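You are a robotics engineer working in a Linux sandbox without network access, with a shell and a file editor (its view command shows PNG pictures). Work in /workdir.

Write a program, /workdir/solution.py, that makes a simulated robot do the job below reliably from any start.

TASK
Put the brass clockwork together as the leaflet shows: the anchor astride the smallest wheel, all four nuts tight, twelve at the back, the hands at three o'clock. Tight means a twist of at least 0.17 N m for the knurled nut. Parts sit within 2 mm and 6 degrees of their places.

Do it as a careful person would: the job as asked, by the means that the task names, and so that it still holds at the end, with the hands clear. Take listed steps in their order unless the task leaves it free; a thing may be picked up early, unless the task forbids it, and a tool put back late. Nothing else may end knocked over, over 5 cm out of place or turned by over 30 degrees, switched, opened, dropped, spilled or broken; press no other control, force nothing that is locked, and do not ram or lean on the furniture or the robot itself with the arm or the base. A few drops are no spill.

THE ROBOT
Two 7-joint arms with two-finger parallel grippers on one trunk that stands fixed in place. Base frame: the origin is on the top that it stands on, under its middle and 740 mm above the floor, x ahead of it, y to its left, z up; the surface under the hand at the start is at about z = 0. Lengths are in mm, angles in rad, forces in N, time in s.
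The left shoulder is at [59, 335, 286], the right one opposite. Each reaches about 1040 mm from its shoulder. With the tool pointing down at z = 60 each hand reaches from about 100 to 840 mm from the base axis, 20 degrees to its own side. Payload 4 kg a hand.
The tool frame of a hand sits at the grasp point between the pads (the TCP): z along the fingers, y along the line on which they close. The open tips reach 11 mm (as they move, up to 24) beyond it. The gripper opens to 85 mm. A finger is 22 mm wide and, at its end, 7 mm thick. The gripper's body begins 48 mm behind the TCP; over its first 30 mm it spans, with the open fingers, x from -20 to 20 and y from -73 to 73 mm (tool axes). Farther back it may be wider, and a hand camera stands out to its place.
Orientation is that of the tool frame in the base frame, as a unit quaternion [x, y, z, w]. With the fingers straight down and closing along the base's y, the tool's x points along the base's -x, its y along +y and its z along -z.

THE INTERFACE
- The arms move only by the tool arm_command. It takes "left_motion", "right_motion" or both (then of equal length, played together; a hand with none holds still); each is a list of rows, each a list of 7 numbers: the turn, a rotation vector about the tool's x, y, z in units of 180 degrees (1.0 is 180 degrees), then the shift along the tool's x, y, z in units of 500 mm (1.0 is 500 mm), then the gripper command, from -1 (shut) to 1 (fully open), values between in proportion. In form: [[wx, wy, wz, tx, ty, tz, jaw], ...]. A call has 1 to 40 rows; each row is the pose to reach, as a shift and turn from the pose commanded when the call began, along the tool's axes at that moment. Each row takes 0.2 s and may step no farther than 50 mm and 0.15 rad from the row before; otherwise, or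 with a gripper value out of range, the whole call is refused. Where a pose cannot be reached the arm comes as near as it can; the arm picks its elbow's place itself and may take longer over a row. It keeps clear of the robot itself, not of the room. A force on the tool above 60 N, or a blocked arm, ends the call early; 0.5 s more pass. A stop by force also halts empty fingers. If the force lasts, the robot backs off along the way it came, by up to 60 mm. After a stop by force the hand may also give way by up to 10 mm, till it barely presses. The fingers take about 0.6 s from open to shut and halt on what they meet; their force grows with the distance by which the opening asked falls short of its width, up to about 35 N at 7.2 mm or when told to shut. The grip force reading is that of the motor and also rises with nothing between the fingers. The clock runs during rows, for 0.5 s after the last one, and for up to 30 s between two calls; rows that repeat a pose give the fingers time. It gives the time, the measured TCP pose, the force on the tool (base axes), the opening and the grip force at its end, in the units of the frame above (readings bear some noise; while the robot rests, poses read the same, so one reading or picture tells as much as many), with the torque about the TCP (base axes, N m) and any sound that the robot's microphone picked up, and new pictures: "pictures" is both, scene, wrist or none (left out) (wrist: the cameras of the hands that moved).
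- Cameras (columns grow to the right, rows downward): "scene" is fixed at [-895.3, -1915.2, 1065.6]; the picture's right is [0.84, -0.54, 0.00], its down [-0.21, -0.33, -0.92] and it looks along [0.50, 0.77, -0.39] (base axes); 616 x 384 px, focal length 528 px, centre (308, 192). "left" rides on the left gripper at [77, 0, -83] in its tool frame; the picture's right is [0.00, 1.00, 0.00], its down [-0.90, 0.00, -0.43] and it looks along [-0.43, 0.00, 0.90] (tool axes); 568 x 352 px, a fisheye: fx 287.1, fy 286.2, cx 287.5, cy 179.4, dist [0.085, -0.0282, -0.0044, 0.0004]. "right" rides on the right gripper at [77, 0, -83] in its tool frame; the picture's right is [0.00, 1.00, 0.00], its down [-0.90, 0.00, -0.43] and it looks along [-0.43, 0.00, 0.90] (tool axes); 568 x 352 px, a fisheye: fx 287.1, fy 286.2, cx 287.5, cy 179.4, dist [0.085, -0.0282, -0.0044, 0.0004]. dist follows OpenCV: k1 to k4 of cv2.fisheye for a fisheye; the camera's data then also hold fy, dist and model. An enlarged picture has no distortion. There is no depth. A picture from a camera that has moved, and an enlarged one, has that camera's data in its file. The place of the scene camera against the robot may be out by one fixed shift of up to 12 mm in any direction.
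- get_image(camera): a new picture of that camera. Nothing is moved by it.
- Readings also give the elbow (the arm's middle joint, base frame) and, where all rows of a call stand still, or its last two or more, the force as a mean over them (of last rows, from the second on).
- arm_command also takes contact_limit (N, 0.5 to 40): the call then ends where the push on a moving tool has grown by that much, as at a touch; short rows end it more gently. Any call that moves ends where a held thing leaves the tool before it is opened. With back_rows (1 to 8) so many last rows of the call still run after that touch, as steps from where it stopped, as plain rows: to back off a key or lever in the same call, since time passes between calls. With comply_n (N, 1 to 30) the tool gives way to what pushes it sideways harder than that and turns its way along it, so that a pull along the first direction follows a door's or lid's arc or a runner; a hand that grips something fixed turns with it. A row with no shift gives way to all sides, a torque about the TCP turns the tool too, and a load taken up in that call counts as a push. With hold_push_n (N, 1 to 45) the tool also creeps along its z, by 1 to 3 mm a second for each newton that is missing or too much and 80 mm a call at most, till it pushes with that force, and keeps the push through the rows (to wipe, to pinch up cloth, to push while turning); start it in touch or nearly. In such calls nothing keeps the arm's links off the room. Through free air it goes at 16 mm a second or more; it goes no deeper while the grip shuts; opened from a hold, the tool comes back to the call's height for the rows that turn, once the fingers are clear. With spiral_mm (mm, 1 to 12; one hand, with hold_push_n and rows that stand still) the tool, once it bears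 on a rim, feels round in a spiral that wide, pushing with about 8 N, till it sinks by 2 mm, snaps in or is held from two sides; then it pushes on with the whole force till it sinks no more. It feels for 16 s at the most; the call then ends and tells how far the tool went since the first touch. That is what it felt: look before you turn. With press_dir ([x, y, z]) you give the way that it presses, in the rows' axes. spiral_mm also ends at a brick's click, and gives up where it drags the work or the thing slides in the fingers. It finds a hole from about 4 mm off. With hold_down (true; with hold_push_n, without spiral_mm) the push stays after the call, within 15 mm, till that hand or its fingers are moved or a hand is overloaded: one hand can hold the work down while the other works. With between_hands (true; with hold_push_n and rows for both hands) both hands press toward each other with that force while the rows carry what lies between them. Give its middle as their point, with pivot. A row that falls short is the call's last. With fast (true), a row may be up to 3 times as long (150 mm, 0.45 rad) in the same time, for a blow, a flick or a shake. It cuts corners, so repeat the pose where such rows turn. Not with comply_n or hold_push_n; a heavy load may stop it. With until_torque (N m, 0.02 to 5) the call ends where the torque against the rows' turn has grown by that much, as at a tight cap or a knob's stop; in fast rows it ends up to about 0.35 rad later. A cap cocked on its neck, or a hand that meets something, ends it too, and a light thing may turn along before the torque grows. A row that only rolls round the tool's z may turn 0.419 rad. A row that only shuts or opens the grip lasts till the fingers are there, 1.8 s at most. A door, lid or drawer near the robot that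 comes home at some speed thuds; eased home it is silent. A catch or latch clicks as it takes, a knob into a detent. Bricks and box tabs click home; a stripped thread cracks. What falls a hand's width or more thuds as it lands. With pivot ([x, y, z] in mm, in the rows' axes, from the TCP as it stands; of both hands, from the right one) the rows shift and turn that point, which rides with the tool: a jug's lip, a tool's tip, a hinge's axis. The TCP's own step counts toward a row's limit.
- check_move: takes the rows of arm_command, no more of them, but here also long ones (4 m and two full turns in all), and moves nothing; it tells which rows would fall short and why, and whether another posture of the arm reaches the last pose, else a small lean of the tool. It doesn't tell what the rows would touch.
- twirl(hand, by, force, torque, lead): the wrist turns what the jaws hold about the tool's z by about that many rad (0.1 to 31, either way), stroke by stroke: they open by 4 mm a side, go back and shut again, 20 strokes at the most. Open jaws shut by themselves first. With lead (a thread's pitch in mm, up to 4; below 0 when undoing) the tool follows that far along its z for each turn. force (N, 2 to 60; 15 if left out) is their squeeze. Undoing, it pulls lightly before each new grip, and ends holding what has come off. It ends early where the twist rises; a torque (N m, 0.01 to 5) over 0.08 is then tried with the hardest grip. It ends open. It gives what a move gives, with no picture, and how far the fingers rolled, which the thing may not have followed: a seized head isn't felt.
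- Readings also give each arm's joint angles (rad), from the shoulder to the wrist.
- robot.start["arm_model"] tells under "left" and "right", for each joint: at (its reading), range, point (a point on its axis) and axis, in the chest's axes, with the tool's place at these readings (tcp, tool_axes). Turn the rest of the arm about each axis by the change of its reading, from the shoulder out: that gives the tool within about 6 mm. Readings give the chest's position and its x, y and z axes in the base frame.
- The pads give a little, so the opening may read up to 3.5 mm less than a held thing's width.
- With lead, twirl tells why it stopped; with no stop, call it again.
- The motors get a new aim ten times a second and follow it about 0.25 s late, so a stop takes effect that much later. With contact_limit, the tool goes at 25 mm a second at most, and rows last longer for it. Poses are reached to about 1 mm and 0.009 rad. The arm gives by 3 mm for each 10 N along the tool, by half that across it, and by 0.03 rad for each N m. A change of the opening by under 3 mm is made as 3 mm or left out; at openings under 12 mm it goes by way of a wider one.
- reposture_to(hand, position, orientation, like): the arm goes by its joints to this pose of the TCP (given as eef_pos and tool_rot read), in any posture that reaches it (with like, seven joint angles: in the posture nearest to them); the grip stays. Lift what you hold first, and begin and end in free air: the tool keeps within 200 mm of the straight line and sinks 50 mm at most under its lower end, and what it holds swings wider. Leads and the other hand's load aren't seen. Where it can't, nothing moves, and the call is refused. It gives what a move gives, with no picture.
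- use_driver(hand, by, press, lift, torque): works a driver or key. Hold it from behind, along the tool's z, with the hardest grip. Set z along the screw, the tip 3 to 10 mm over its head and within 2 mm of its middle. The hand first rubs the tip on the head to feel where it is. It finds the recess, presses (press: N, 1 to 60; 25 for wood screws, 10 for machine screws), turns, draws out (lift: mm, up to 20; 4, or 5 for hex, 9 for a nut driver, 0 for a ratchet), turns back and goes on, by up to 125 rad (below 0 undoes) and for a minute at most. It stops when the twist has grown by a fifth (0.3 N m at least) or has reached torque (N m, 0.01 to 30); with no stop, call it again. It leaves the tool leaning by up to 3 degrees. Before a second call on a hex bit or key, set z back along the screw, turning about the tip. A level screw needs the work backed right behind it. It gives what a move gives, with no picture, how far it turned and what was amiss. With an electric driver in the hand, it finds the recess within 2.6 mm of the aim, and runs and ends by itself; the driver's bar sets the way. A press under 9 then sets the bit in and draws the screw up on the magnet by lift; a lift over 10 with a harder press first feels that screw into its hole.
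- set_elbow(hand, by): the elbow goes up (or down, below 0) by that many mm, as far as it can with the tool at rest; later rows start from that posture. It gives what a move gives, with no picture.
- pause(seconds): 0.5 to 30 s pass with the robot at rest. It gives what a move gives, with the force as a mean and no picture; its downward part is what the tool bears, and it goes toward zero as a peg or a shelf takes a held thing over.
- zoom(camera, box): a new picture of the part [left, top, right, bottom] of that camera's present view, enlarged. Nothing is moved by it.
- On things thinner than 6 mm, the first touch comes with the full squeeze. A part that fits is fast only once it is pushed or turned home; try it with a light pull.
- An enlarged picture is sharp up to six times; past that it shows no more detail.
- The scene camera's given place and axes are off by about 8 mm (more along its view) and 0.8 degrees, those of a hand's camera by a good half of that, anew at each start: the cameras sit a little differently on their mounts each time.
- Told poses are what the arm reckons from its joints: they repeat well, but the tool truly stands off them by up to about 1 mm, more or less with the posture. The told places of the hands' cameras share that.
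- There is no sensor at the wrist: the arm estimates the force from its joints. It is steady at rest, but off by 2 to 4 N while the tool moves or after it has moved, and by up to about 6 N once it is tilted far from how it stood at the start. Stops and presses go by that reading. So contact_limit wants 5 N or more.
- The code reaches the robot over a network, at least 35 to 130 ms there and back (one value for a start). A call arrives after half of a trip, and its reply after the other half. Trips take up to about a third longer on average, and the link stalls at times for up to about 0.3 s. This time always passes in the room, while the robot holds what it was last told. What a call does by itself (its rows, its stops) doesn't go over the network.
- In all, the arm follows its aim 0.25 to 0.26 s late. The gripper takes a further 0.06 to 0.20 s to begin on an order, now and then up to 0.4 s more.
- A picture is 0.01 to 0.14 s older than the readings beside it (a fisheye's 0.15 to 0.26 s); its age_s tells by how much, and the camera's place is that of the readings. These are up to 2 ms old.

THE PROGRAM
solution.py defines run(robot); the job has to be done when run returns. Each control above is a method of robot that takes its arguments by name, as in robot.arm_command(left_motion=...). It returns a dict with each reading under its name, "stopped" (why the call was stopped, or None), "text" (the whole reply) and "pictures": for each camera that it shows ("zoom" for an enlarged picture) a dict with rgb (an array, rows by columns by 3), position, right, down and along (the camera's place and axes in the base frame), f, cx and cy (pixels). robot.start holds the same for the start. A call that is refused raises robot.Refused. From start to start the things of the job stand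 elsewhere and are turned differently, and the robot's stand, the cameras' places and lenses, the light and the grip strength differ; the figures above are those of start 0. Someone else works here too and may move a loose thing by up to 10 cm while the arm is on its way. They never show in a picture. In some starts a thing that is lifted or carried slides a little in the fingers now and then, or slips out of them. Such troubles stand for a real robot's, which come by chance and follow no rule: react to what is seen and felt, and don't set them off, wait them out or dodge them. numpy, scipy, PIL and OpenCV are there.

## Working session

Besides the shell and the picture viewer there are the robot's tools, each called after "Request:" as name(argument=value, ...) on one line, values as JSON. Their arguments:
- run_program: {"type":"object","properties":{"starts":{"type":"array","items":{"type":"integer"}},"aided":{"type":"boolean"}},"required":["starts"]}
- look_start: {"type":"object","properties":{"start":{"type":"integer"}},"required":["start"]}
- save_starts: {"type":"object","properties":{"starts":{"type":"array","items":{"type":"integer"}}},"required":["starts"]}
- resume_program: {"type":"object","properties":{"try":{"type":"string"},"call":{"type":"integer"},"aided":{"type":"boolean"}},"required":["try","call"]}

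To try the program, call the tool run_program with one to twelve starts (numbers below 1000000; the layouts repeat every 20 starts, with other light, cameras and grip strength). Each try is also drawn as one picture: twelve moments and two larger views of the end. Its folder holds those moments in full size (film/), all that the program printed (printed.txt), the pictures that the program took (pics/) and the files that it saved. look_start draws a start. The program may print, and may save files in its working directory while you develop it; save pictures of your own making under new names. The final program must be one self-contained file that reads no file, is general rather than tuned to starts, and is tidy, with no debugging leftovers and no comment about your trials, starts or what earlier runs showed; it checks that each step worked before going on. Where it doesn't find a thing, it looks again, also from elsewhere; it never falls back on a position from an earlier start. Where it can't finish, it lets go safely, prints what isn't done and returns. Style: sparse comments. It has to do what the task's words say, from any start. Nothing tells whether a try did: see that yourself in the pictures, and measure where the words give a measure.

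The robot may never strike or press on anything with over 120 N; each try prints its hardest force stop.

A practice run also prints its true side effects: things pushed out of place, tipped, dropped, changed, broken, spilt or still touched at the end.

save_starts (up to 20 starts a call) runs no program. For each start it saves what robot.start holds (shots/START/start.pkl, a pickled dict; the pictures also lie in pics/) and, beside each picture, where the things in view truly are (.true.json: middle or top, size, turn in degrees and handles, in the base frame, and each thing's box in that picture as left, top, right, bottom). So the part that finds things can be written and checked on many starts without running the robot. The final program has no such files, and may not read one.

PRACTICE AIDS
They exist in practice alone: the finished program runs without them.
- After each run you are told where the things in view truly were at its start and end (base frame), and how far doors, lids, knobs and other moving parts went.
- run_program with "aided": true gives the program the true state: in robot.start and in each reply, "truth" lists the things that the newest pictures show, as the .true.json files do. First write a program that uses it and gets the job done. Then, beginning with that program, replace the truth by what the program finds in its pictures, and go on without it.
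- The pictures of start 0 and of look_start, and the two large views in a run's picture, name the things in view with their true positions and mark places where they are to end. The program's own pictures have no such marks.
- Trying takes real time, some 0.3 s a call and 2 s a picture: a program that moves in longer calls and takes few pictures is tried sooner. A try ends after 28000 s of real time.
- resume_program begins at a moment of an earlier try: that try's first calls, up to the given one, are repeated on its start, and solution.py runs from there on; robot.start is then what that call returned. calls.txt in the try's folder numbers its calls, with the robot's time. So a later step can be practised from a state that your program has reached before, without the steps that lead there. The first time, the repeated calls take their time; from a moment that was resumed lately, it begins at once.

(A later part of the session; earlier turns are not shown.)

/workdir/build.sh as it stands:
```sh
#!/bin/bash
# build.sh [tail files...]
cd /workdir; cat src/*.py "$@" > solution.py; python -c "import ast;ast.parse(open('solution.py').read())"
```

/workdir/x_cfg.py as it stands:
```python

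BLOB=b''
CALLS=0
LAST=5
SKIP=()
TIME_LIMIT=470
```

```bash
cd /workdir && cat src/g_bench.py; cat q48.py; cat rp.py
```

```text
# ---------------------------------------------------------------- knowing the bench and getting about on it

class Bench:
    """Both arms and what they have seen so far."""

    def __init__(self, robot):
        self.readings = dict(robot.start)
        self.arms = [Arm(robot, self.readings, side) for side in ('left', 'right')]
        self.things, self.outline, self.wall, self.home = [], None, [], None
        self.random, self.shake = np.random.default_rng(0), 0.0

    def other(self, arm):
        return self.arms[arm is self.arms[0]]

    def all_of(self, kind):
        return [thing for thing in self.things if thing.kind is kind]

    def one(self, kind):
        return next(iter(self.all_of(kind)), None)

    def wanted(self, kinds):
        """The kinds, once for each thing that has not been made out for sure."""
        return [kind for kind in kinds for _ in range(kind.count - sum(t.score >= SURE for t in self.all_of(kind)))]

    def bodies(self, *without):
        return [thing.body for thing in self.things if thing not in without]

    def fixed(self, without=None):
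        return [(POLE, np.eye(4))] + [(COLUMN, pose(arm.base)) for arm in self.arms if arm is not without] + self.wall

    def tall(self, arm):
        """What this arm's hand has to keep well clear of."""
        return self.fixed() + [(SHOULDER, pose(self.other(arm).base))]

    def backdrop(self, arm, *without):
        """All that may show in this arm's pictures."""
        other = self.other(arm)
        return self.bodies(*without) + self.fixed() + other.limbs() + other.hand()[:1] + arm.limbs()

    def on_table(self, point):
        """Distance from the table's edge, below zero beyond it."""
        return cv2.pointPolygonTest(self.outline, (float(point[0]), float(point[1])), True)

    def ground(self, point):
        """Height of what a thing lying here would rest on."""
        plate = self.one(PLATE)
        supports = [(plate, TOP)] if plate and plate.seated else []
        supports += [(self.one(TRAY), 8), (self.one(BLOCK), DECK)]
        supports += [(self.one(REST), 6)] if self.wanted([PLATE]) else []
        for thing, level in supports:
            if thing and (np.abs(carry(inv(thing.T), point)[:2]) < thing.kind.shape.high[:2]).all():
                return level
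        return 0

    # Moving

    def room(self, arm, T):
        """Clearance of the arm at a pose, less a reserve towards the tall things."""
        hand = arm.hand(T)
        return min(clearance(hand, self.bodies(arm.load)), clearance(hand, self.tall(arm), 40) - 10,
                   clearance(arm.limbs(T), self.fixed(arm)))

    def elbow_room(self, arm, line, T=None):
        """Clearance of an arm along a line of poses from the other one, as it stands or at T."""
        other = self.other(arm)
        rival = other.limbs(T) + other.hand(T)
        return min(clearance(arm.hand(P) + arm.limbs(P), rival, 120) for P in line[::-2])

    def passable(self, arm, line):
        floor = min(70, lowest(arm.hand(line[0])), lowest(arm.hand(line[-1]))) - 3
        needed = min(10, self.room(arm, line[0]) - 1, self.room(arm, line[-1]) - 1)
        return (all(lowest(arm.hand(T)) > floor for T in line[1:])
                and all(self.room(arm, T) > needed for T in line[1:]))

    def travel(self, arm, goal, yielding=True):
        """Takes the hand to a pose through free air; the other arm makes way if it has to."""
        for legs in arm.routes(goal, self.random) if self.room(arm, goal) > 0 else ():
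            line = [arm.tool] + [T for _, leg in legs for T in leg]
            if not self.passable(arm, line):
                continue
            if yielding and self.make_way(arm, line):
                yielding = False
            if self.elbow_room(arm, line) > min(12, self.elbow_room(arm, line[:1]) - 1):
                for by_joints, leg in legs:
                    arm.sweep(leg) if by_joints else arm.move(leg[-1])
                return
        raise Setback(f'no free way for the {arm.side} arm')

    def make_way(self, arm, line):
        return self.elbow_room(arm, line) < 60 and self.park(self.other(arm), [arm.tool, *line])

    def perches(self, arm):
        """Free poses high up round the arm's base, the handiest first."""
        spots = sorted(itertools.product(np.arange(-0.6, 2.6, 0.15), (190, 310, 480)),
                       key=lambda spot: abs(spot[0] - 0.6) + abs(spot[1] - 310) / 150)
        poses = (arm.from_polar([arm.sign * azimuth, radius, 320, 0, 0, 0]) for azimuth, radius in spots)
        return (T for T in poses if self.room(arm, T) > 12)

    def park(self, arm, line):
        """Lifts the arm away, clear of a line of the other hand's poses; tells whether it moved."""
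        other, offers = self.other(arm), []
        for T in self.perches(arm):
            offers.append((self.elbow_room(other, line, T) + self.room(arm, T) - 30, T))
            if offers[-1][0] > 85:
                break
        for room, T in sorted(offers, key=lambda offer: -offer[0])[:4]:
            if room > self.elbow_room(other, line):
                with contextlib.suppress(Setback):
                    self.travel(arm, T, False)
                    return True
        return False

    def withdraw(self, arm, least=0):
        """Lifts the hand straight up until it is clear of everything."""
        T = arm.tool
        for rise in range(0, 160, 8):
            above = shifted(arm.tool, rise * UP)
            if rise > 64 and not arm.reaches(above):
                break
            T = above
            if rise >= least and lowest(arm.hand(T)) > 60 and clearance(arm.hand(T), self.bodies(arm.load)) > 10:
                break
        if T[2, 3] > arm.tool[2, 3] + 1:
            arm.move(T)

    def viewpoints(self, arm, point, distance):
        """Free poses from which the camera sees a point, the handiest first."""
        azimuth, now = heading(point - arm.base), arm.polar(arm.tool)
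        ways = np.array(list(itertools.product(np.arange(-2.4, 2.5, 0.4), (0, -0.25, 0.25), (0, -0.25, 0.25, -0.5, -0.75))))
        poses = [arm.gaze(point, pointing_down(azimuth + roll, carry(yawed(azimuth), (side, out, 0))), distance)
                 for roll, side, out in ways]
        costs = arm.strain(poses) + 3 * norm(ways[:, 1:], axis=1) + 0.2 * np.abs(ways[:, 0] - now[3])
        costs += self.shake * self.random.random(len(costs))
        return (poses[k] for k in np.argsort(costs) if np.isfinite(costs[k]) and self.room(arm, poses[k]) > 15)

    def visit(self, point, distance):
        """Brings the camera of a free hand over the point and gives its arm."""
        for arm in sorted(self.arms, key=lambda arm: (arm.load is not None, abs(norm((point - arm.base)[:2]) - 420))):
            for T in itertools.islice(self.viewpoints(arm, point, distance), 3):
                try:
                    self.travel(arm, T)
                    return arm
                except Slip:
                    raise
                except Setback as setback:
                    print(f'Viewpoint given up: {setback}')
        raise Setback('no viewpoint is free')

    # Looking

    def discover(self, arm, view, kinds=KINDS):
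        """Brings the loose things up to date with a view and adds the missing ones that it shows."""
        for thing in self.things:
            if thing.kind is BLOCK or thing.seated or any(thing is arm.load for arm in self.arms):
                continue
            others = self.backdrop(arm, thing)
            presence = view.presence(*thing.body, others)
            if presence is None or unit(view.eye - thing.middle)[2] < 0.55:
                continue
            settings = (2, 2, 0.1, 1e-3, 1e-3, 0.03 if thing.kind.period else 1e-3), others, (5, 3, 2)
            found = fit([view], *thing.body, *settings)
            if thing.kind not in PARTS and found.share < 0.65:
                finds = Search(view, others, lambda point: 0, self.on_table).find([thing.kind])
                print(f'{thing.kind.name} refound: {found.share:.2f}', [(round(fit([view], *find.body, *settings).share, 2), gap(thing.T, find.T)) for find in finds])  # dev
                found = max([found, *(fit([view], *find.body, *settings) for find in finds)], key=lambda found: found.share)
            if presence < 0.2:
                thing.score = 0
            elif found.share > 0.5 and thing.score >= SURE:
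                thing.T = found.T
            elif thing.kind in PARTS:
                thing.score = max(0.4, 0.8 * min(thing.score, SURE))
        if self.wanted(kinds):
            doubtful = [thing for thing in self.things if thing.score < SURE]
            search = Search(view, self.backdrop(arm, *doubtful), self.ground, self.on_table)
            for group in ((BLOCK,), (TRAY, PLATE, DIAL), (REST,), PARTS):
                for thing in search.find(self.wanted([kind for kind in group if kind in kinds])):
                    self.admit(thing)
        self.things = [thing for thing in self.things if thing.score]

    def admit(self, new):
        """Takes in a find unless better ones leave no room for it."""
        if new.kind not in PARTS:
            new.score = 1.0
        rivals = [old for old in self.things if old.score < SURE and norm(old.middle - new.middle) < 20]
        if any(old.score > new.score for old in rivals):
            return
        for old in rivals:
            self.things.remove(old)
            if old.kind is new.kind:
                old.T, old.score, old.oriented = new.T, new.score, new.oriented
                new = old
        self.things.append(new)
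        if len(self.all_of(new.kind)) > new.kind.count:
            self.things.remove(min(self.all_of(new.kind), key=lambda thing: thing.score))

    def widen_outline(self, view):
        """Grows the table's outline by the large green patches of a view."""
        green = ((view.paints[..., TABLE] > 0.8) & view.downward).astype(np.uint8)
        green = cv2.morphologyEx(cv2.morphologyEx(green, cv2.MORPH_OPEN, np.ones((3, 3))), cv2.MORPH_CLOSE, np.ones((5, 5)))
        patches = cv2.findContours(green, cv2.RETR_EXTERNAL, cv2.CHAIN_APPROX_NONE)[0]
        points = [view.onto(patch[:, 0].astype(float), 0)[:, :2] for patch in patches if cv2.contourArea(patch) > 2500]
        if self.outline is not None:
            points.append(self.outline[:, 0])
        if points:
            self.outline = cv2.convexHull(np.vstack(points).astype(np.float32))

    def get_bearings(self):
        """Finds the table, the leaflet and the block from high up."""
        for arm in self.arms:
            arm.balance_colours(arm.look_wide())
        for step in range(8):
            views = [(arm, arm.look_wide()) for arm in self.arms]
            for arm, view in views:
                self.widen_outline(view)
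            foot = None if self.wall else find_leaflet([view for _, view in views], self.on_table)
            if foot is not None:
                self.wall = [(LEAFLET, foot @ LEAFLET_LEAN), (WALL, foot)]
            for arm, view in views:
                self.discover(arm, view, [BLOCK])
            if self.wall and self.one(BLOCK):
                return
            for arm in self.arms:
                azimuth = arm.sign * (-0.35, -0.1)[step % 2]
                with contextlib.suppress(Setback):
                    self.travel(arm, arm.from_polar([azimuth, 300 + 40 * step, 380, arm.sign * (step % 4 - 1.5), 0, 0]))
        if not self.one(BLOCK):
            raise Setback('the block is nowhere in sight')

    def fit_block(self, arm, view):
        """Fits the bare block, also which way round it stands."""
        block = self.one(BLOCK)
        settings = (6, 6, 6, 0.02, 0.02, 0.03), self.backdrop(arm, block)
        found = fit_about(12, [view], *block.body, *settings, (20, 14, 8, 5, 3, 2, 2))
        pins = Shape(sum(map(pin, PINS), []))
        turns = [found.T @ yawed(turn) for turn in SQUARE]
        shares = [fit([view], pins, T, (1, 1, 1, 1e-3, 1e-3, 1e-3), settings[1], (4, 2)).share for T in turns]
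        return fit([view], BLOCK.shape, turns[np.argmax(shares)], *settings, (5, 3, 2, 2))

    def calibrate(self, arm):
        """Finds how the camera sits on the hand from views of the block on several sides."""
        block = self.one(BLOCK)
        offers, taken, sightings = list(itertools.islice(self.viewpoints(arm, block.middle, 290), 90)), [], []
        for _ in range(6 if offers else 0):
            taken.append(max(offers, key=lambda T: min((norm(gap(T, P)[3:] * (2, 2, 1)) for P in taken), default=0)))
        taken.sort(key=lambda T: -arm.polar(T)[3] * arm.polar(arm.tool)[3])
        for T, distance in zip(taken, itertools.cycle((310, 215))):
            nearer = arm.gaze(block.middle, T[:3, :3], distance)
            try:
                self.travel(arm, nearer if arm.reaches(nearer) and self.room(arm, nearer) > 15 else T)
            except Setback:
                continue
            view = arm.look(block.middle, 135)
            found = self.fit_block(arm, view)
            print(f'calibrate {arm.side} share {found.share:.2f}', gap(block.T, found.T) * (1, 1, 1, 1e3, 1e3, 1e3))  # dev
            if found.share > 0.55:
                sightings.append((view.camera @ inv(arm.mount), inv(view.camera) @ found.T, found.info))
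                arm.mount, block.T, miss = solve_mount(sightings)
        if len(sightings) < 4 or miss > 10:
            raise Setback(f'the {arm.side} camera did not see the block well enough')
        arm.calibrated = True
        print(arm.side, gap(np.eye(4), arm.mount) * [1, 1, 1, 1e3, 1e3, 1e3], miss)  # dev

    def survey(self, kinds, scale=1.0):
        """Looks over the table patch by patch until all things of these kinds are made out."""
        spots = [np.array([x, y, 0]) for x in np.arange(130, 900, 315 * scale) for y in np.arange(-560, 620, 350 * scale)]
        spots = [spot for spot in spots if self.on_table(spot) > -60]
        spots.sort(key=lambda spot: (norm(spot - self.one(BLOCK).middle) > 420, spot[1] < 0, spot[0]))
        for spot in spots:
            if not self.wanted(kinds):
                return
            with contextlib.suppress(Setback):
                arm = self.visit(spot + self.random.normal(0, 20 * self.shake, 3) * (1, 1, 0), 430 * scale)
                view = arm.look(spot, 265 * scale)
                self.widen_outline(view)
                self.discover(arm, view)

    def search_near(self, point, kinds):
        """Looks for wanted things round a point, from two sides if need be."""
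        for distance in (260, 340):
            if self.wanted(kinds):
                arm = self.visit(point + self.random.normal(0, 15, 3) * (1, 1, 0), distance)
                self.discover(arm, arm.look(point, 0.6 * distance))

    def shift_work(self, shift):
        """Notes that the block, with all that is seated on it, stands elsewhere than thought."""
        for thing in self.things:
            if thing.seated or thing.kind is BLOCK:
                thing.T = shift @ thing.T

    def fit_work(self, arm, view, T, hop):
        """Fits the block, from round the pose T, by all that shows of it and of the plate on it."""
        block = self.one(BLOCK)
        work = [block] + [plate for plate in self.all_of(PLATE) if plate.seated]
        shape = Shape(np.vstack([thing.kind.shape.placed(inv(block.T) @ thing.T) for thing in work]))
        return fit_about(hop, [view], shape, T, (0.6 * hop, 0.6 * hop, 0.5, 1e-4, 1e-4, 0.004 * hop),
                         self.backdrop(arm, *work), (14, 8, 5, 3, 2, 2))

    def track_block(self):
        """Finds the block anew after it has been moved."""
        block = self.one(BLOCK)
        work = [block] + [thing for thing in self.things if thing.seated]
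        for distance in (380, 430, 330):
            spot = block.middle + self.random.normal(0, 20, 3) * (1, 1, 0)
            arm = self.visit(spot, distance)
            view = arm.look(spot, 245)
            finds = Search(view, self.backdrop(arm, *work), lambda point: 0, self.on_table).find([BLOCK])
            starts = [squared(find.T, block.T) for find in finds] + [block.T]
            best = max((self.fit_work(arm, view, T, 14) for T in starts), key=lambda found: found.share)
            print(f'track: {len(finds)} share {best.share:.2f}', gap(block.T, best.T))  # dev
            if best.share > 0.6 or finds:
                return self.shift_work((best.T if best.share > 0.6 else starts[0]) @ inv(block.T))
        raise Setback('the block is not in sight')
from rp import *
b=bench('runs/039_start197/ck_0.pkl'); b.things.remove(b.one(WHEELS[0])); blk=b.one(BLOCK); ims=[]
pics=sorted(int(os.path.basename(f).split('_')[0]) for f in glob.glob('runs/038_start197/pics/*_zoom.png')); cnt=0
for n in [n for n in pics if n>=77]:
    arm,v=view_of(b,'038_start197',n,0)
    if not v.shows(v.project(carry(blk.T,[(*s,DECK) for s in STUDS]))).all() or norm(v.eye-blk.middle)>400: continue
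    sh=[fit([view_of(b,'038_start197',n,s)[1]],*blk.body,(.3,.3,.3,1e-4,1e-4,1e-3),[],(3,2)).share for s in (0,1)]
    arm,v=view_of(b,'038_start197',n,int(np.argmax(sh)))
    t0=time.time(); fs=find_tumbled(v,WHEELS[0],blk,b.bodies())
    print(n,arm.side,'%.0f mm %.2f mm/px'%(norm(v.eye-blk.middle),norm(v.eye-blk.middle)/v.f),'%.1f s'%(time.time()-t0),[(round(float(f.share),2),carry(f.T,WHEELS[0].shape.middle).round(),round(float(tilt_of(f.T)),2)) for f in fs[:1]+fs[-1:]])
    cnt+=1
    if cnt>=12: break
"""replays pictures of a final-build run with the belief of a dev checkpoint of the same start"""
from dev import *
import json
def bench(ck):
    n=int(os.path.dirname(ck).split('start')[-1].split('_')[0]); d=loadr(ck)
    b=Job(Fake(n))
    for (name,T,seated,oriented),sc in zip(d['things'],d['scores']):
        t=Thing(KINDS_[name],T,sc); t.seated,t.oriented=seated,oriented; b.things.append(t)
    for a,(m,g,w,l,H,c) in zip(b.arms,d['arms']): a.mount,a.gains,a.camera_in_tool=m,g,c
    for s,k in zip(b.steps,d['steps']): s.part=None if k is None else b.things[k]
    b.outline=d['outline']; b.wall=[(LEAFLET,d['wall']@LEAFLET_LEAN),(WALL,d['wall'])]; b.home=b.one(BLOCK).middle
    return b
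def put(arm,T):
    R=arm.readings; s=arm.side
    R[s+'_eef_pos']=T[:3,3].copy(); R[s+'_tool_rot']=Rotation.from_matrix(T[:3,:3]).as_quat()
    R[s+'_joint angles']=arm.posture(T); R[s+'_elbow']=arm.joints(T)[0]
def view_of(b,run,n,side):
    p=json.load(open(f'runs/{run}/pics/{n:03d}_zoom.json')); p['rgb']=cv2.imread(f'runs/{run}/pics/{n:03d}_zoom.png')[:,:,::-1].copy()
    arm=b.arms[side]
    return arm,View(p,told(p)@arm.mount,arm.gains)
```

```bash
cd /workdir && cat src/d_vision.py; sed -n 1,153p src/c_parts.py
```

```text
# ---------------------------------------------------------------- pictures

def ramp(x, zero, one):
    return np.clip((x - zero) / (one - zero), 0, 1)


def band(x, a, b, c, d):
    return np.minimum(ramp(x, a, b), ramp(x, d, c))


def cast(scene, eye, rays):
    """Range, paint and surface number of the first hit among (shape, pose) pairs."""
    depth = np.full(len(rays), np.inf)
    paint = np.full(len(rays), TABLE)
    surface = np.full(len(rays), -1)
    for n, (shape, T) in enumerate(scene):
        to = carry(T, shape.middle) - eye
        near = np.flatnonzero(to @ to - (rays @ to) ** 2 < (shape.radius + 3) ** 2)
        if len(near):
            t, k, lid = shape.cast(carry(inv(T), eye), rays[near] @ T[:3, :3])
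            first = t < depth[near]
            i, k = near[first], k[first]
            skyward = lid[first] != (shape.radius < 50 and abs(T[2, 2]) < 0.5)
            depth[i], paint[i] = t[first], np.where((shape.paint[k] == SHINY) & skyward, WHITE, shape.paint[k])
            surface[i] = 1000 * n + 2 * k + lid[first]
    return depth, paint, surface


class View:
    """An undistorted picture with its camera's pose, and what hides part of it."""

    def __init__(self, picture, camera, gains=(1, 1, 1), hiding=()):
        self.camera, self.eye, self.hiding = camera, camera[:3, 3], list(hiding)
        self.f, self.centre = picture['f'], np.array([picture['cx'], picture['cy']]) - 0.5
        rgb = np.minimum(picture['rgb'] / np.float32(255) * np.float32(gains), np.float32(min(*gains, 1)))
        self.rgb = cv2.GaussianBlur(rgb, (0, 0), 0.7)
        self.size = np.array(rgb.shape[1::-1])
        self.lab = cv2.cvtColor(self.rgb, cv2.COLOR_RGB2Lab) * np.float32([1, 1.6, 1.2])
        self._paints = None

    @property
    def paints(self):
        """For each paint, how well each pixel matches it, from 0 to 1."""
        if self._paints is None:
            hue, sat, val = cv2.split(cv2.cvtColor(self.rgb, cv2.COLOR_RGB2HSV))
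            lit = ramp(val, 0.10, 0.20)
            glare = band(hue, 40, 46, 66, 80) * band(sat, 0.12, 0.22, 0.45, 0.58) * ramp(val, 0.4, 0.6)
            around = cv2.morphologyEx(val, cv2.MORPH_CLOSE, np.ones((int(24 * self.f / max(100, self.eye[2])),) * 2))
            black = np.maximum(ramp(val / np.clip(around, 0.01, 0.55), 0.62, 0.45), ramp(val, 0.14, 0.08))
            maps = {
                TABLE: band(hue, 85, 110, 180, 195) * ramp(sat, 0.10, 0.20) * (1 - black),
                BRASS: np.minimum(1, glare + band(hue, 36, 42, 62, 80) * ramp(sat, 0.40, 0.55) * lit),
                OAK: band(hue, 12, 20, 36, 42) * ramp(sat, 0.45, 0.58) * lit,
                PINE: np.maximum(glare, band(hue, 15, 24, 44, 54) * band(sat, 0.14, 0.24, 0.45, 0.58) * ramp(val, 0.25, 0.4)),
                WHITE: ramp(sat, 0.24, 0.14) * ramp(val, 0.28, 0.42),
                DARK: np.maximum(black, band(hue, 195, 210, 270, 300) * ramp(val, 0.32, 0.22)),
                BLUE: band(hue, 190, 203, 240, 255) * ramp(sat, 0.22, 0.36) * ramp(val, 0.12, 0.22),
                RED: ramp(np.abs(wrap(hue, 360)), 20, 12) * ramp(sat, 0.35, 0.5) * lit,
                SHINY: np.full(hue.shape, 0.5)}
            self._paints = np.dstack([maps[k] for k in range(len(maps))]).astype(np.float32)
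        return self._paints

    @property
    def downward(self):
        """The pixels that look steeply down."""
        return self.rays(np.dstack(np.meshgrid(*map(np.arange, self.size))))[..., 2] < -0.5

    def project(self, points):
        p = (points - self.eye) @ self.camera[:3, :3]
        return self.centre + self.f * p[..., :2] / np.maximum(p[..., 2:], 1e-3)

    def rays(self, uv):
        xy = (uv - self.centre) / self.f
        return unit(np.concatenate([xy, np.ones(xy.shape[:-1] + (1,))], -1)) @ self.camera[:3, :3].T

    def onto(self, uv, height):
        rays = self.rays(uv)
        return self.eye + rays * (height - self.eye[2]) / np.minimum(rays[..., 2:], -1e-3)

    def shows(self, uv, margin=2):
        return ((uv > margin) & (uv < self.size - 1 - margin)).all(-1)

    def sample(self, image, uv):
        uv = uv.astype(np.float32)
        return cv2.remap(image, uv[..., 0], uv[..., 1], cv2.INTER_LINEAR, borderMode=cv2.BORDER_REPLICATE)

    def presence(self, shape, T, others):
        """How much of the shape's paint shows where it should; None where too little of it is in sight."""
        middle = carry(T, shape.middle)
        across = np.dstack([*np.mgrid[-12:13, -12:13], np.zeros((25, 25))]).reshape(-1, 3) * shape.radius / 12
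        points = middle + across @ self.camera[:3, :3].T
        uv = self.project(points)
        paint = cast([(shape, T)], self.eye, unit(points - self.eye))[1]
        due = (paint != TABLE) & (paint != SHINY)
        seen = due & self.shows(uv) & (cast([(shape, T), *others, *self.hiding], self.eye, unit(points - self.eye))[2] < 1000)
        if seen.sum() < 0.7 * max(1, due.sum()):
            return None
        u, v = np.rint(uv[seen]).astype(int).T
        return self.paints[v, u, paint[seen]].mean()

    def edge_points(self, shape, T, others, spacing):
        """The shape's visible edge points with their normals in the picture and the paints on both sides."""
        scale = norm(carry(T, shape.middle) - self.eye) / self.f
        local, tangent, trust = shape.edges(carry(inv(T), self.eye), spacing * scale)
        P = carry(T, local)
        uv = self.project(P)
        along = self.project(P + 0.1 * tangent @ T[:3, :3].T) - uv
        keep = self.shows(uv, 6) & (norm(along, axis=1) > 0.02 / scale)
        local, P, uv, trust, along = local[keep], P[keep], uv[keep], trust[keep], unit(along[keep])
        normal = along[:, ::-1] * (1, -1)
        scene = [(shape, T), *others, *self.hiding]
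        (d0, p0, s0), (d1, p1, s1) = (cast(scene, self.eye, self.rays(uv + k * normal)) for k in (-0.8, 0.8))
        reach = norm(P - self.eye, axis=1)
        slack = 1.0 + 4 * scale
        keep = (cast(scene, self.eye, unit(P - self.eye))[0] > reach - slack) & (s0 != s1)
        keep &= np.minimum(d0, d1) > reach - 2 * slack
        with np.errstate(invalid='ignore'):
            level = (s0 % 2 == 1) & (s1 % 2 == 1) & (np.abs(d0 - d1) < slack)
        keep &= ((s0 // 1000 == 0) | (s1 // 1000 == 0)) & ~(level & (p0 == p1))
        trust = trust * np.where(p0 == p1, 0.3, 1.0)
        return local[keep], normal[keep], trust[keep], p0[keep], p1[keep]

    def find_edges(self, uv, normal, paint0, paint1, reach):
        """Offset of the best edge along each normal, in pixels, and its strength from 0 to 1."""
        s = np.arange(-reach - 1.5, reach + 1.6, 0.5)
        grid = uv[:, None] + s[:, None] * normal[:, None]
        side = normal[:, None, ::-1] * (1, -1)
        colour = sum(self.sample(self.lab, grid + k * side) for k in (-1.2, 0, 1.2)) / 3
        slope = norm(colour[:, 4:] - colour[:, :-4], axis=2)
        s = s[2:-2]
        score = np.sqrt(slope) * np.exp(-0.5 * (s / (0.8 * reach)) ** 2)
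        if reach > 2.5:
            rows = np.arange(len(uv))[:, None]
            for paint, k in ((paint0, -2.0), (paint1, 2.0)):
                at = np.rint(np.clip(grid[:, 2:-2] + k * normal[:, None], 0, self.size - 1)).astype(int)
                score = score * (0.3 + self.paints[at[..., 1], at[..., 0], paint[rows]])
        peak = (slope[:, 1:-1] >= slope[:, :-2]) & (slope[:, 1:-1] > slope[:, 2:])
        i = (score[:, 1:-1] * peak).argmax(1)
        rows = np.arange(len(uv))
        a, b, c = (slope[rows, i + k] for k in range(3))
        offset = s[i + 1] + 0.25 * np.clip((a - c) / np.minimum(a - 2 * b + c, -1e-6), -1, 1)
        return offset, ramp(b, 2.5, 14) * peak[rows, i]


class Fit:
    """A fitted pose, the share of its edges that were found, and its information matrix."""

    def __init__(self, T, share=0.0, info=None):
        self.T, self.share, self.info = T, share, info


def fit(views, shape, T, spread, others=(), reaches=(8, 5, 3, 2, 2), spacing=6.0):
    """Refines a pose by the edges in the views; spread is the start's uncertainty, as a step."""
    start, prior = T, np.diag(1 / np.square(spread))
    share, info = 0.0, np.zeros((6, 6))
    for reach in reaches:
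        found = []
        for view in views:
            local, normal, trust, p0, p1 = view.edge_points(shape, T, others, spacing)
            if len(local):
                uv = view.project(carry(T, local))
                offset, strength = view.find_edges(uv, normal, p0, p1, reach)
                found.append((view, local, normal, uv + offset[:, None] * normal, trust, strength))
        if not found:
            break
        trust, strength = (np.concatenate([f[k] for f in found]) for k in (4, 5))
        for width in np.geomspace(1.3 * reach, max(1.2, 0.5 * reach), 4):
            error, slope = [], []
            for view, local, normal, target, _, _ in found:
                P = carry(T, local)
                uv = view.project(P)
                error.append(((target - uv) * normal).sum(1))
                depth = (P - view.eye) @ view.camera[:3, 2]
                pull = np.c_[view.f * normal, -((uv - view.centre) * normal).sum(1)] / depth[:, None]
                pull = pull @ view.camera[:3, :3].T
                slope.append(np.c_[pull, np.cross(P - T[:3, 3], pull)])
            error, slope = np.concatenate(error), np.vstack(slope)
            weight = trust * strength * np.maximum(0, 1 - (error / width) ** 2) ** 2 / (0.75 * reach) ** 2
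            info = slope.T @ (slope * weight[:, None])
            T = nudged(T, np.linalg.solve(info + prior, slope.T @ (weight * error) + prior @ gap(T, start)))
        share = (trust * (strength > 0.15) * (np.abs(error) < 1.2)).sum() / trust.sum()
    return Fit(T, share, info)


def fit_about(hop, views, shape, T, *settings):
    """A fit from T, or from starts hop mm round it if that one is poor."""
    best = fit(views, shape, T, *settings)
    for angle in np.arange(6) * PI / 3:
        if best.share > 0.62:
            break
        found = fit(views, shape, shifted(T, hop * flat(angle)), *settings)
        best = found if found.share > best.share + 0.04 else best
    return best


def grounded(kind, T, eye, ground):
    """The pose shifted along the line of sight until the part rests on the ground."""
    sight = T[:3, 3] - eye
    return shifted(T, sight * (ground - lowest([(kind.shape, T)])) / min(sight[2], -50))


def solve_mount(sightings):
    """A camera's offset from its told pose, the block's pose and the worst misfit.

    Each sighting is the told pose, the block's pose in the camera's frame, and its information matrix.
    """
    told, seen, _ = sightings[-1]
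    level = yawed(heading((told @ seen)[:3, 0]), (told @ seen)[:3, 3] * (1, 1, 0))
    noise = np.diag(np.square([0.3, 0.3, 0.3, 0.0015, 0.0015, 0.0015]))
    weights = [np.linalg.cholesky(inv(inv(info + 1e-6 * np.eye(6)) + noise)).T for _, _, info in sightings]

    def misfit(x):
        mount, block = pose(x[:3], x[3:6]), nudged(level, x[6:])
        errors = [weight @ gap(block, told @ mount @ seen) for (told, seen, _), weight in zip(sightings, weights)]
        return np.concatenate([x / (5, 5, 7, 0.015, 0.015, 0.015, 30, 30, 0.4, 0.001, 0.001, 0.1), *errors])

    x = least_squares(misfit, np.zeros(12), loss='soft_l1', f_scale=2, x_scale=[1, 1, 1, 0.003, 0.003, 0.003] * 2).x
    return pose(x[:3], x[3:6]), nudged(level, x[6:]), np.abs(misfit(x)[12:]).max()


# ---------------------------------------------------------------- the things of the job

class Kind:
    """A sort of thing.

    period: the least turn about its axis that leaves its looks the same (0: any).
    leans: the tilts, each with a roll about its axis, at which it may rest besides upright.
    hold: width, lowest and highest level of the piece that the fingers take; faces: how many ways they fit it.
    flip: the half turn after which it looks much the same; under: the hold in that turned frame.
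    """

    def __init__(self, name, prisms, paint, period, leans=(), hold=None, faces=24, flip=None, under=None, count=1):
        self.name, self.shape, self.paint, self.period, self.count = name, Shape(prisms), paint, period, count
        self.leans, self.hold, self.faces, self.flip, self.under = leans, hold, faces, flip, under
        self.reversible = under == hold
        self.radius = norm(self.shape.skin[:, :2], axis=1).max()


def half_turn(level, axis=(1, 0, 0)):
    return pose(2 * level * UP, PI * np.array(axis))


def arbor():
    return [disc(6, 0, 49, SHINY, bore=3.03), disc(5, 49, 50, SHINY, bore=3.03)]


def wheel(name, radius, inner, level, leans, barrel=0):
    prisms = [*arbor(), disc(radius - 1.1, level, level + 3, BRASS, bore=inner, rim=0.02),
              disc(9, level - 0.5, level + 3, BRASS), disc(8, level + 3, level + 4, BRASS),
              *(box(2 * inner + 2, 3.9, level + 0.1, level + 2.4, BRASS, turn=k * PI / 3) for k in range(3))]
    if barrel:
        prisms.append(disc(barrel / 2, 1, 10, BRASS))
    leans = list(itertools.product(leans, (0, PI / 6)))
    return Kind(name, prisms, BRASS, PI / 3, leans, (12, max(30, level + 6), 50), 6, half_turn(level + 1.5),
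                (barrel or 12, level + 5.5, 2 * level + 2))


def hand(name, hub, hole, spade, length):
    prisms = [box(hub, hub, 0, 10.1, DARK, bore=hole),
              box(4, length - hub / 2 - 4, 0, 1.7, DARK, (0, (length + hub / 2 - 4) / 2)),
              box(7, 7, 0, 1.7, DARK, (0, spade), PI / 4, trust=0.1)]
    return Kind(name, prisms, DARK, 2 * PI, (), (hub, 2.8, 10.1), 4, half_turn(0.85, (0, 1, 0)), (hub, -6, 1.7))


DECK, TOP = 28.0, 81.5
PINS = [(-28.2, -34.85), (0.0, 0.0), (33.25, 19.95), (9.4, 43.85), (-26.4, 50.15)]
STUDS = [(66.5, 66.5), (-66.5, 66.5), (-66.5, -66.5), (66.5, -66.5)]
PEGS = [(-55.6, -64.8), (-51.6, 83.3), (44.3, 53.3), (40.4, -54.4), (-55.8, 12.4)]
PIN_TOP, STUD_TOP = 74.0, 91.3


def pin(at):
    return [disc(2.6, DECK, PIN_TOP - 1.9, SHINY, at), disc(1.3, PIN_TOP - 1.9, PIN_TOP, SHINY, at)]


def stud(at):
    return [disc(2.95, DECK, STUD_TOP - 1.3, SHINY, at), disc(2, STUD_TOP - 1.3, STUD_TOP, SHINY, at)]


BLOCK = Kind('block', [box(190, 190, 0, 24, OAK, trust=0.1), box(188, 188, 24, 25, OAK, trust=0),
                       box(160, 160, 25, DECK, BRASS), *sum(map(pin, PINS), []), *sum(map(stud, STUDS), [])],
             OAK, PI / 2)
TRAY = Kind('tray', [box(179, 214, 0, 8, PINE)] + [disc(2, 8, 27.5, PINE, (k * x, k * y), trust=0)
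                                                   for x, y in PEGS for k in (1, -1)], PINE, PI)
REST = Kind('rest', [box(12, 120, 0, 9, PINE)] + [box(140, 9, 0, 9, PINE, (0, y)) for y in (-63.5, 63.5)], PINE, PI)
LEAFLET = Shape([box(315, 450, -60, 3, SHINY, (150, 0))])
LEAFLET_LEAN = pose(turn=(0, -PI / 3, 0))
WALL = Shape([box(60, 2400, 0, 1200, SHINY, (240, 0))])

WHEELS = [wheel('great wheel', 37.5, 31.5, 14, (0.27, 0.6), barrel=44.6),
          wheel('centre wheel', 31.5, 25.7, 20, (0.3, 0.66)),
          wheel('third wheel', 26.5, 20.6, 26, (0.6, 0.92)),
          wheel('escape wheel', 22, 16, 32, (0.8, 1.1))]
ANCHOR = Kind('anchor', arbor() + [disc(9, 30.8, 35.8, BLUE, solid=False)]
              + [box(28, 5, 32, 34.5, BLUE, (14 * np.cos(0.855), 14 * k * np.sin(0.855)), 0.855 * k) for k in (1, -1)]
              + [box(4.7, 2.9, 32, 34.5, BLUE, (20.1, 19.2 * k), -0.864 * k) for k in (1, -1)],
              BLUE, 2 * PI, [(1.12, 0), (2.34, 0), *itertools.product([PI / 2], (2.3, -2.3, 2.62, -2.62))],
              (12, 37.3, 50), 6, half_turn(33.3), (12, 42, 66))
PILLAR = Kind('pillar', [disc(10, 0, 3.8, BRASS, bore=3.5), disc(8.5, 3.8, 47, BRASS, bore=3.5),
                         disc(10, 24, 27, BRASS, bore=3.5, trust=0.3), disc(10, 47, 51, BRASS, bore=3.5)],
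              BRASS, 0, [(PI / 2, 0)], (20, 20, 51), 24, half_turn(25.5), (20, 20, 51), count=4)
PLATE = Kind('front plate', [box(157, 157, 0, 2.5, BRASS, bore=114.8), box(117, 18, 0, 2.5, BRASS),
                             box(18, 117, 0, 2.5, BRASS), box(17.8, 17.8, 2.5, 15.4, BRASS),
                             box(9.9, 9.9, 15.4, 26.3, SHINY), box(5.2, 5.2, 26.3, 36.7, SHINY)]
             + [disc(4, 0, 2.52, SHINY, at) for at in STUDS], BRASS, PI / 2, (), (17.8, 4.5, 15.4), faces=4)
NUT = Kind('nut', [disc(8.1, 0, 0.8, SHINY, bore=3.35, rim=0.5), disc(8.9, 0.8, 2.9, SHINY, bore=3.35, rim=0.2),
                   disc(12.4, 2.9, 11.9, SHINY, bore=3.35, rim=0.5)],
           WHITE, 0, [(PI / 2, 0)], (25, 2.5, 11.9), 24, half_turn(7.4), (25, 4.5, 11.9), count=4)
DIAL = Kind('dial', [disc(60, 0, 3, WHITE, bore=9), box(27, 27, 0, 12.8, BRASS, bore=19.1)],
            WHITE, PI / 2, (), (27, 4.8, 12.8), faces=4)
HOUR = hand('hour hand', 18, 11.1, 26.7, 38)
MINUTE = hand('minute hand', 14, 6.5, 44.2, 54)
PARTS = [*WHEELS, ANCHOR, PILLAR, PLATE, NUT, DIAL, HOUR, MINUTE]
KINDS = [BLOCK, TRAY, REST, *PARTS]
SURE = 0.68


class Thing:
    """A thing at a pose; the score tells how well the pictures bear that out."""

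    def __init__(self, kind, T, score=1.0):
        self.kind, self.T, self.score = kind, T, score
        self.seated, self.oriented = False, kind is not DIAL

    @property
    def body(self):
        return self.kind.shape, self.T

    @property
    def middle(self):
        return carry(self.T, self.kind.shape.middle)


# ---------------------------------------------------------------- the robot's shape

SHOULDER_HEIGHT, UPPER_ARM, FOREARM, HAND = 286.0, 421.0, 314.0, 309.5
CAMERA_AT, SPIN = np.array([77.0, 0.0, -83.0]), 98.0
POLE = Shape([disc(52, 0, 110, SHINY), disc(25, 110, 900, SHINY)])
COLUMN = Shape([disc(47, 0, 150, SHINY), disc(54, 150, 335, SHINY)])
SHOULDER = Shape([disc(68, 175, 335, SHINY)])


def fingertip(width):
    """How far the tips reach beyond the TCP at this opening."""
    return np.sqrt(57 ** 2 - (width / 2 - 6.2) ** 2) - 33


@functools.lru_cache(None)
def gripper_at(width):
    tip, half = fingertip(width), width / 2
    prisms = [box(40, 84, -103, -48, SHINY), disc(38, -142, -103, SHINY), disc(47, -330, -142, SHINY),
              box(36, 42, -116, -83, SHINY, (78, 0)), box(76, 100, -166, -138, SHINY, (38, 0))]
    for k in (1, -1):
        prisms += [box(22, 8, tip - 37.5, tip, SHINY, (0, k * (half + 4))),
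                   box(22, 6, tip - 37.5, tip - 7, SHINY, (0, k * (half + 10.5))),
                   box(29, 31, -60, tip - 37.5, SHINY, (0, k * (half + 15.5))),
                   box(38, 40, -97, -55, SHINY, (0, k * (45 + width / 8)))]
    return Shape(prisms)


def gripper(width):
    return gripper_at(round(width))


@functools.lru_cache(None)
def limb(length):
    return Shape([disc(50, -45, length + 45, SHINY)])


def link(a, b):
    return limb(round(norm(b - a) / 10) * 10), pose(a, swing(UP, unit(b - a)))
```

```bash
cd /workdir && cat ed.py devtail.py x_main.py mk.py
```

```text
def sub(f,a,b):
    f=f if '/' in f else __import__('glob').glob(f'/workdir/src/{f}_*.py')[0]
    s=open(f).read(); assert s.count(a)==1,(f,a,s.count(a)); open(f,'w').write(s.replace(a,b))
def between(f,a,b,new):
    f=__import__('glob').glob(f'/workdir/src/{f}_*.py')[0]
    s=open(f).read(); assert s.count(a)==1,(f,a); i=s.index(a); j=s.index(b,i+1) if b else len(s); open(f,'w').write(s[:i]+new+s[j:])


# ---- dev hooks
import pickle as _pk, time as _time, traceback as _tb
np.set_printoptions(precision=2, suppress=True, linewidth=200)
_B = [None]; _N = [0]
def _log(*a):
    t = _B[0].arms[0].readings['time'] if _B[0] else 0
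    with open('log.txt', 'a') as f:
        f.write(f'{t:6.1f} {_time.time() - _T0:5.0f} ' + ' '.join(str(x) for x in a) + '\n')
_T0 = _time.time()
_say = print
print = _log
_init = Bench.__init__
def _i(self, robot):
    _init(self, robot); _B[0] = self
Bench.__init__ = _i
_zoom = Arm.zoom
def _z(self, box):
    picture = self.robot.zoom(camera=self.side, box=[float(x) for x in box])['pictures']['zoom']
    b = _B[0]; _N[0] += 1
    import sys
    who = [f.name for f in _tb.extract_stack()[:-1] if f.name not in ('look', 'look_wide', 'look_at', '<listcomp>')][-1]
    d = dict(picture={**picture, 'rgb': cv2.imencode('.png', picture['rgb'])[1]}, side=self.side, who=who, readings={k: v for k, v in self.readings.items() if k not in ('pictures', 'truth')},
             arms=[(a.mount, a.gains, a.width, b.things.index(a.load) if a.load in b.things else None, a.load_in_tool) for a in b.arms],
             things=[(t.kind.name, t.T, t.seated) for t in b.things], scores=[t.score for t in b.things], outline=b.outline, wall=b.wall[1][1] if b.wall else None)
    _pk.dump(d, open(f'v{_N[0]:03d}.pkl', 'wb'))
    _log(f'   [v{_N[0]:03d} {who} {self.side}]')
    return View(picture, told_camera(picture) @ self.mount, self.gains, self.hand()[:1])
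Arm.zoom = _z
def show(b):
    for t in b.things:
        print(f'  {t.kind.name:13s}', t.middle.round(1), 'yaw %.0f tilt %.0f' % (np.degrees(heading(t.T[:3, 0])), np.degrees(tilt_of(t.T))), 'score %.2f' % getattr(t, 'score', 0))
def checkpoint(b, name):
    _pk.dump(dict(arms=[(a.mount, a.gains, a.width, b.things.index(a.load) if a.load in b.things else None, a.load_in_tool, a.camera_in_tool) for a in b.arms],
                  things=[(t.kind.name, t.T, t.seated, t.oriented) for t in b.things], outline=b.outline, wall=b.wall[1][1], arm_model=b.arms[0].robot.start['arm_model'],
                  pictures={a.side: {**a.lens, 'rgb': np.zeros(a.lens['rgb'].shape[:2] + (0,))} for a in b.arms},
                  steps=[b.things.index(s.part) if s.part in b.things else None for s in b.steps], scores=[t.score for t in b.things],
                  widths=[a.load_width for a in b.arms], state=[(s.screwed, s.done) for s in b.steps]), open(f'ck_{name}.pkl', 'wb'))
    print(f'== checkpoint {name} after call {_C[0]}')
_C = [0]
class _Count:
    def __init__(s, r): s._r = r; s.start = r.start; s.Refused = r.Refused
    def __getattr__(s, n):
        f = getattr(s._r, n)
        def g(**k):
            _C[0] += 1
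            return f(**k)
        return g
def restore(robot, blob):
    d = _pk.loads(blob); robot.start = dict(robot.start); robot.start['arm_model'] = d['arm_model']; robot.start['pictures'] = d['pictures']
    b = Job(robot); K = {k.name: k for k in [*PARTS, BLOCK, TRAY, REST]}
    for name, T, seated, oriented in d['things']:
        t = Thing(K[name], T); t.seated, t.oriented = seated, oriented; b.things.append(t)
    for a, (m, g, w, l, H, c) in zip(b.arms, d['arms']):
        a.mount, a.gains, a.width, a.load, a.load_in_tool, a.camera_in_tool = m, g, w, (None if l is None else b.things[l]), H, c
    b.outline = d['outline']; b.wall = [(LEAFLET, d['wall'] @ LEAFLET_LEAN), (WALL, d['wall'])]
    for s, k in zip(b.steps, d['steps']): s.part = None if k is None else b.things[k]
    for t, x in zip(b.things, d.get('scores', ())): t.score = x
    for a, x in zip(b.arms, d.get('widths', ())): a.load_width = x
    for s, x in zip(b.steps, d.get('state', ())): s.screwed, s.done = x
    b.home = b.one(BLOCK).middle
    return b
_send = Arm.send
def _s(self, poses, **options):
    start = self.tool
    stop = _send(self, poses, **options)
    if stop and not options:
        _log('   !!', self.side, stop, '| from', self.polar(start), 'to', self.polar(poses[-1]), 'got', self.polar(self.tool), 'joints', self.reading('joint angles'), 'elbow', self.reading('elbow'),
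             'model elbow', self.joints(self.tool)[0].round(), self.readings['text'][:200].replace('\n', ' '))
    return stop
Arm.send = _s
_call = Arm.call
def _c(self, name, **a):
    try:
        return _call(self, name, **a)
    except Refusal as e:
        _log('   !!', self.side, e, self.polar(self.tool), a.get('position')); raise
Arm.call = _c
_move = Arm.move
def _m(self, goal):
    g0 = gap(self.tool, goal)
    _move(self, goal)
    if VERBOSE: _log('      move', g0 * [1, 1, 1, 1e3, 1e3, 1e3], '->', gap(self.tool, goal) * [1, 1, 1, 1e3, 1e3, 1e3])
Arm.move = _m
VERBOSE = False

def run(robot):
    robot = _Count(robot)
    try:
        if BLOB:
            b = restore(robot, BLOB); _C[0] = CALLS
            globals().get('PRE', lambda b: 0)(b)
        else:
            b = Job(robot)
            b.persist(b.prepare, attempts=8)
            show(b)
            checkpoint(b, 'S')
        try:
            if not any(s.done for s in b.steps):
                with contextlib.suppress(Setback):
                    b.persist(b.face_leaflet, attempts=6)
            for n, step in enumerate(b.steps[:LAST]):
                if not step.done and n not in SKIP:
                    checkpoint(b, n)
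                    b.do(step)
            checkpoint(b, LAST)
            _say('ALL DONE')
        except Setback as e:
            print('Giving up', e); _say('GAVE UP', step.kind.name, e)
        b.stand_down()
    except Exception:
        print(_tb.format_exc()); _say(_tb.format_exc()[-100:])
"""mk.py [last step] [run dir] [checkpoint]"""
import sys,subprocess,re,os
last=int(sys.argv[1]) if len(sys.argv)>1 else 99; blob=b''; calls=0
if len(sys.argv)>3:
    blob=open(f'{sys.argv[2]}/ck_{sys.argv[3]}.pkl','rb').read()
    calls=int(re.findall(rf'checkpoint {sys.argv[3]} after call (\d+)',open(sys.argv[2]+'/log.txt').read())[-1]); print('resume at call',calls)
open('x_cfg.py','w').write(f'\nBLOB={blob!r}\nCALLS={calls}\nLAST={last}\nSKIP=()\n'+os.environ.get('X','')+'\n')
subprocess.run(['./build.sh','devtail.py','x_cfg.py','x_main.py'])
```

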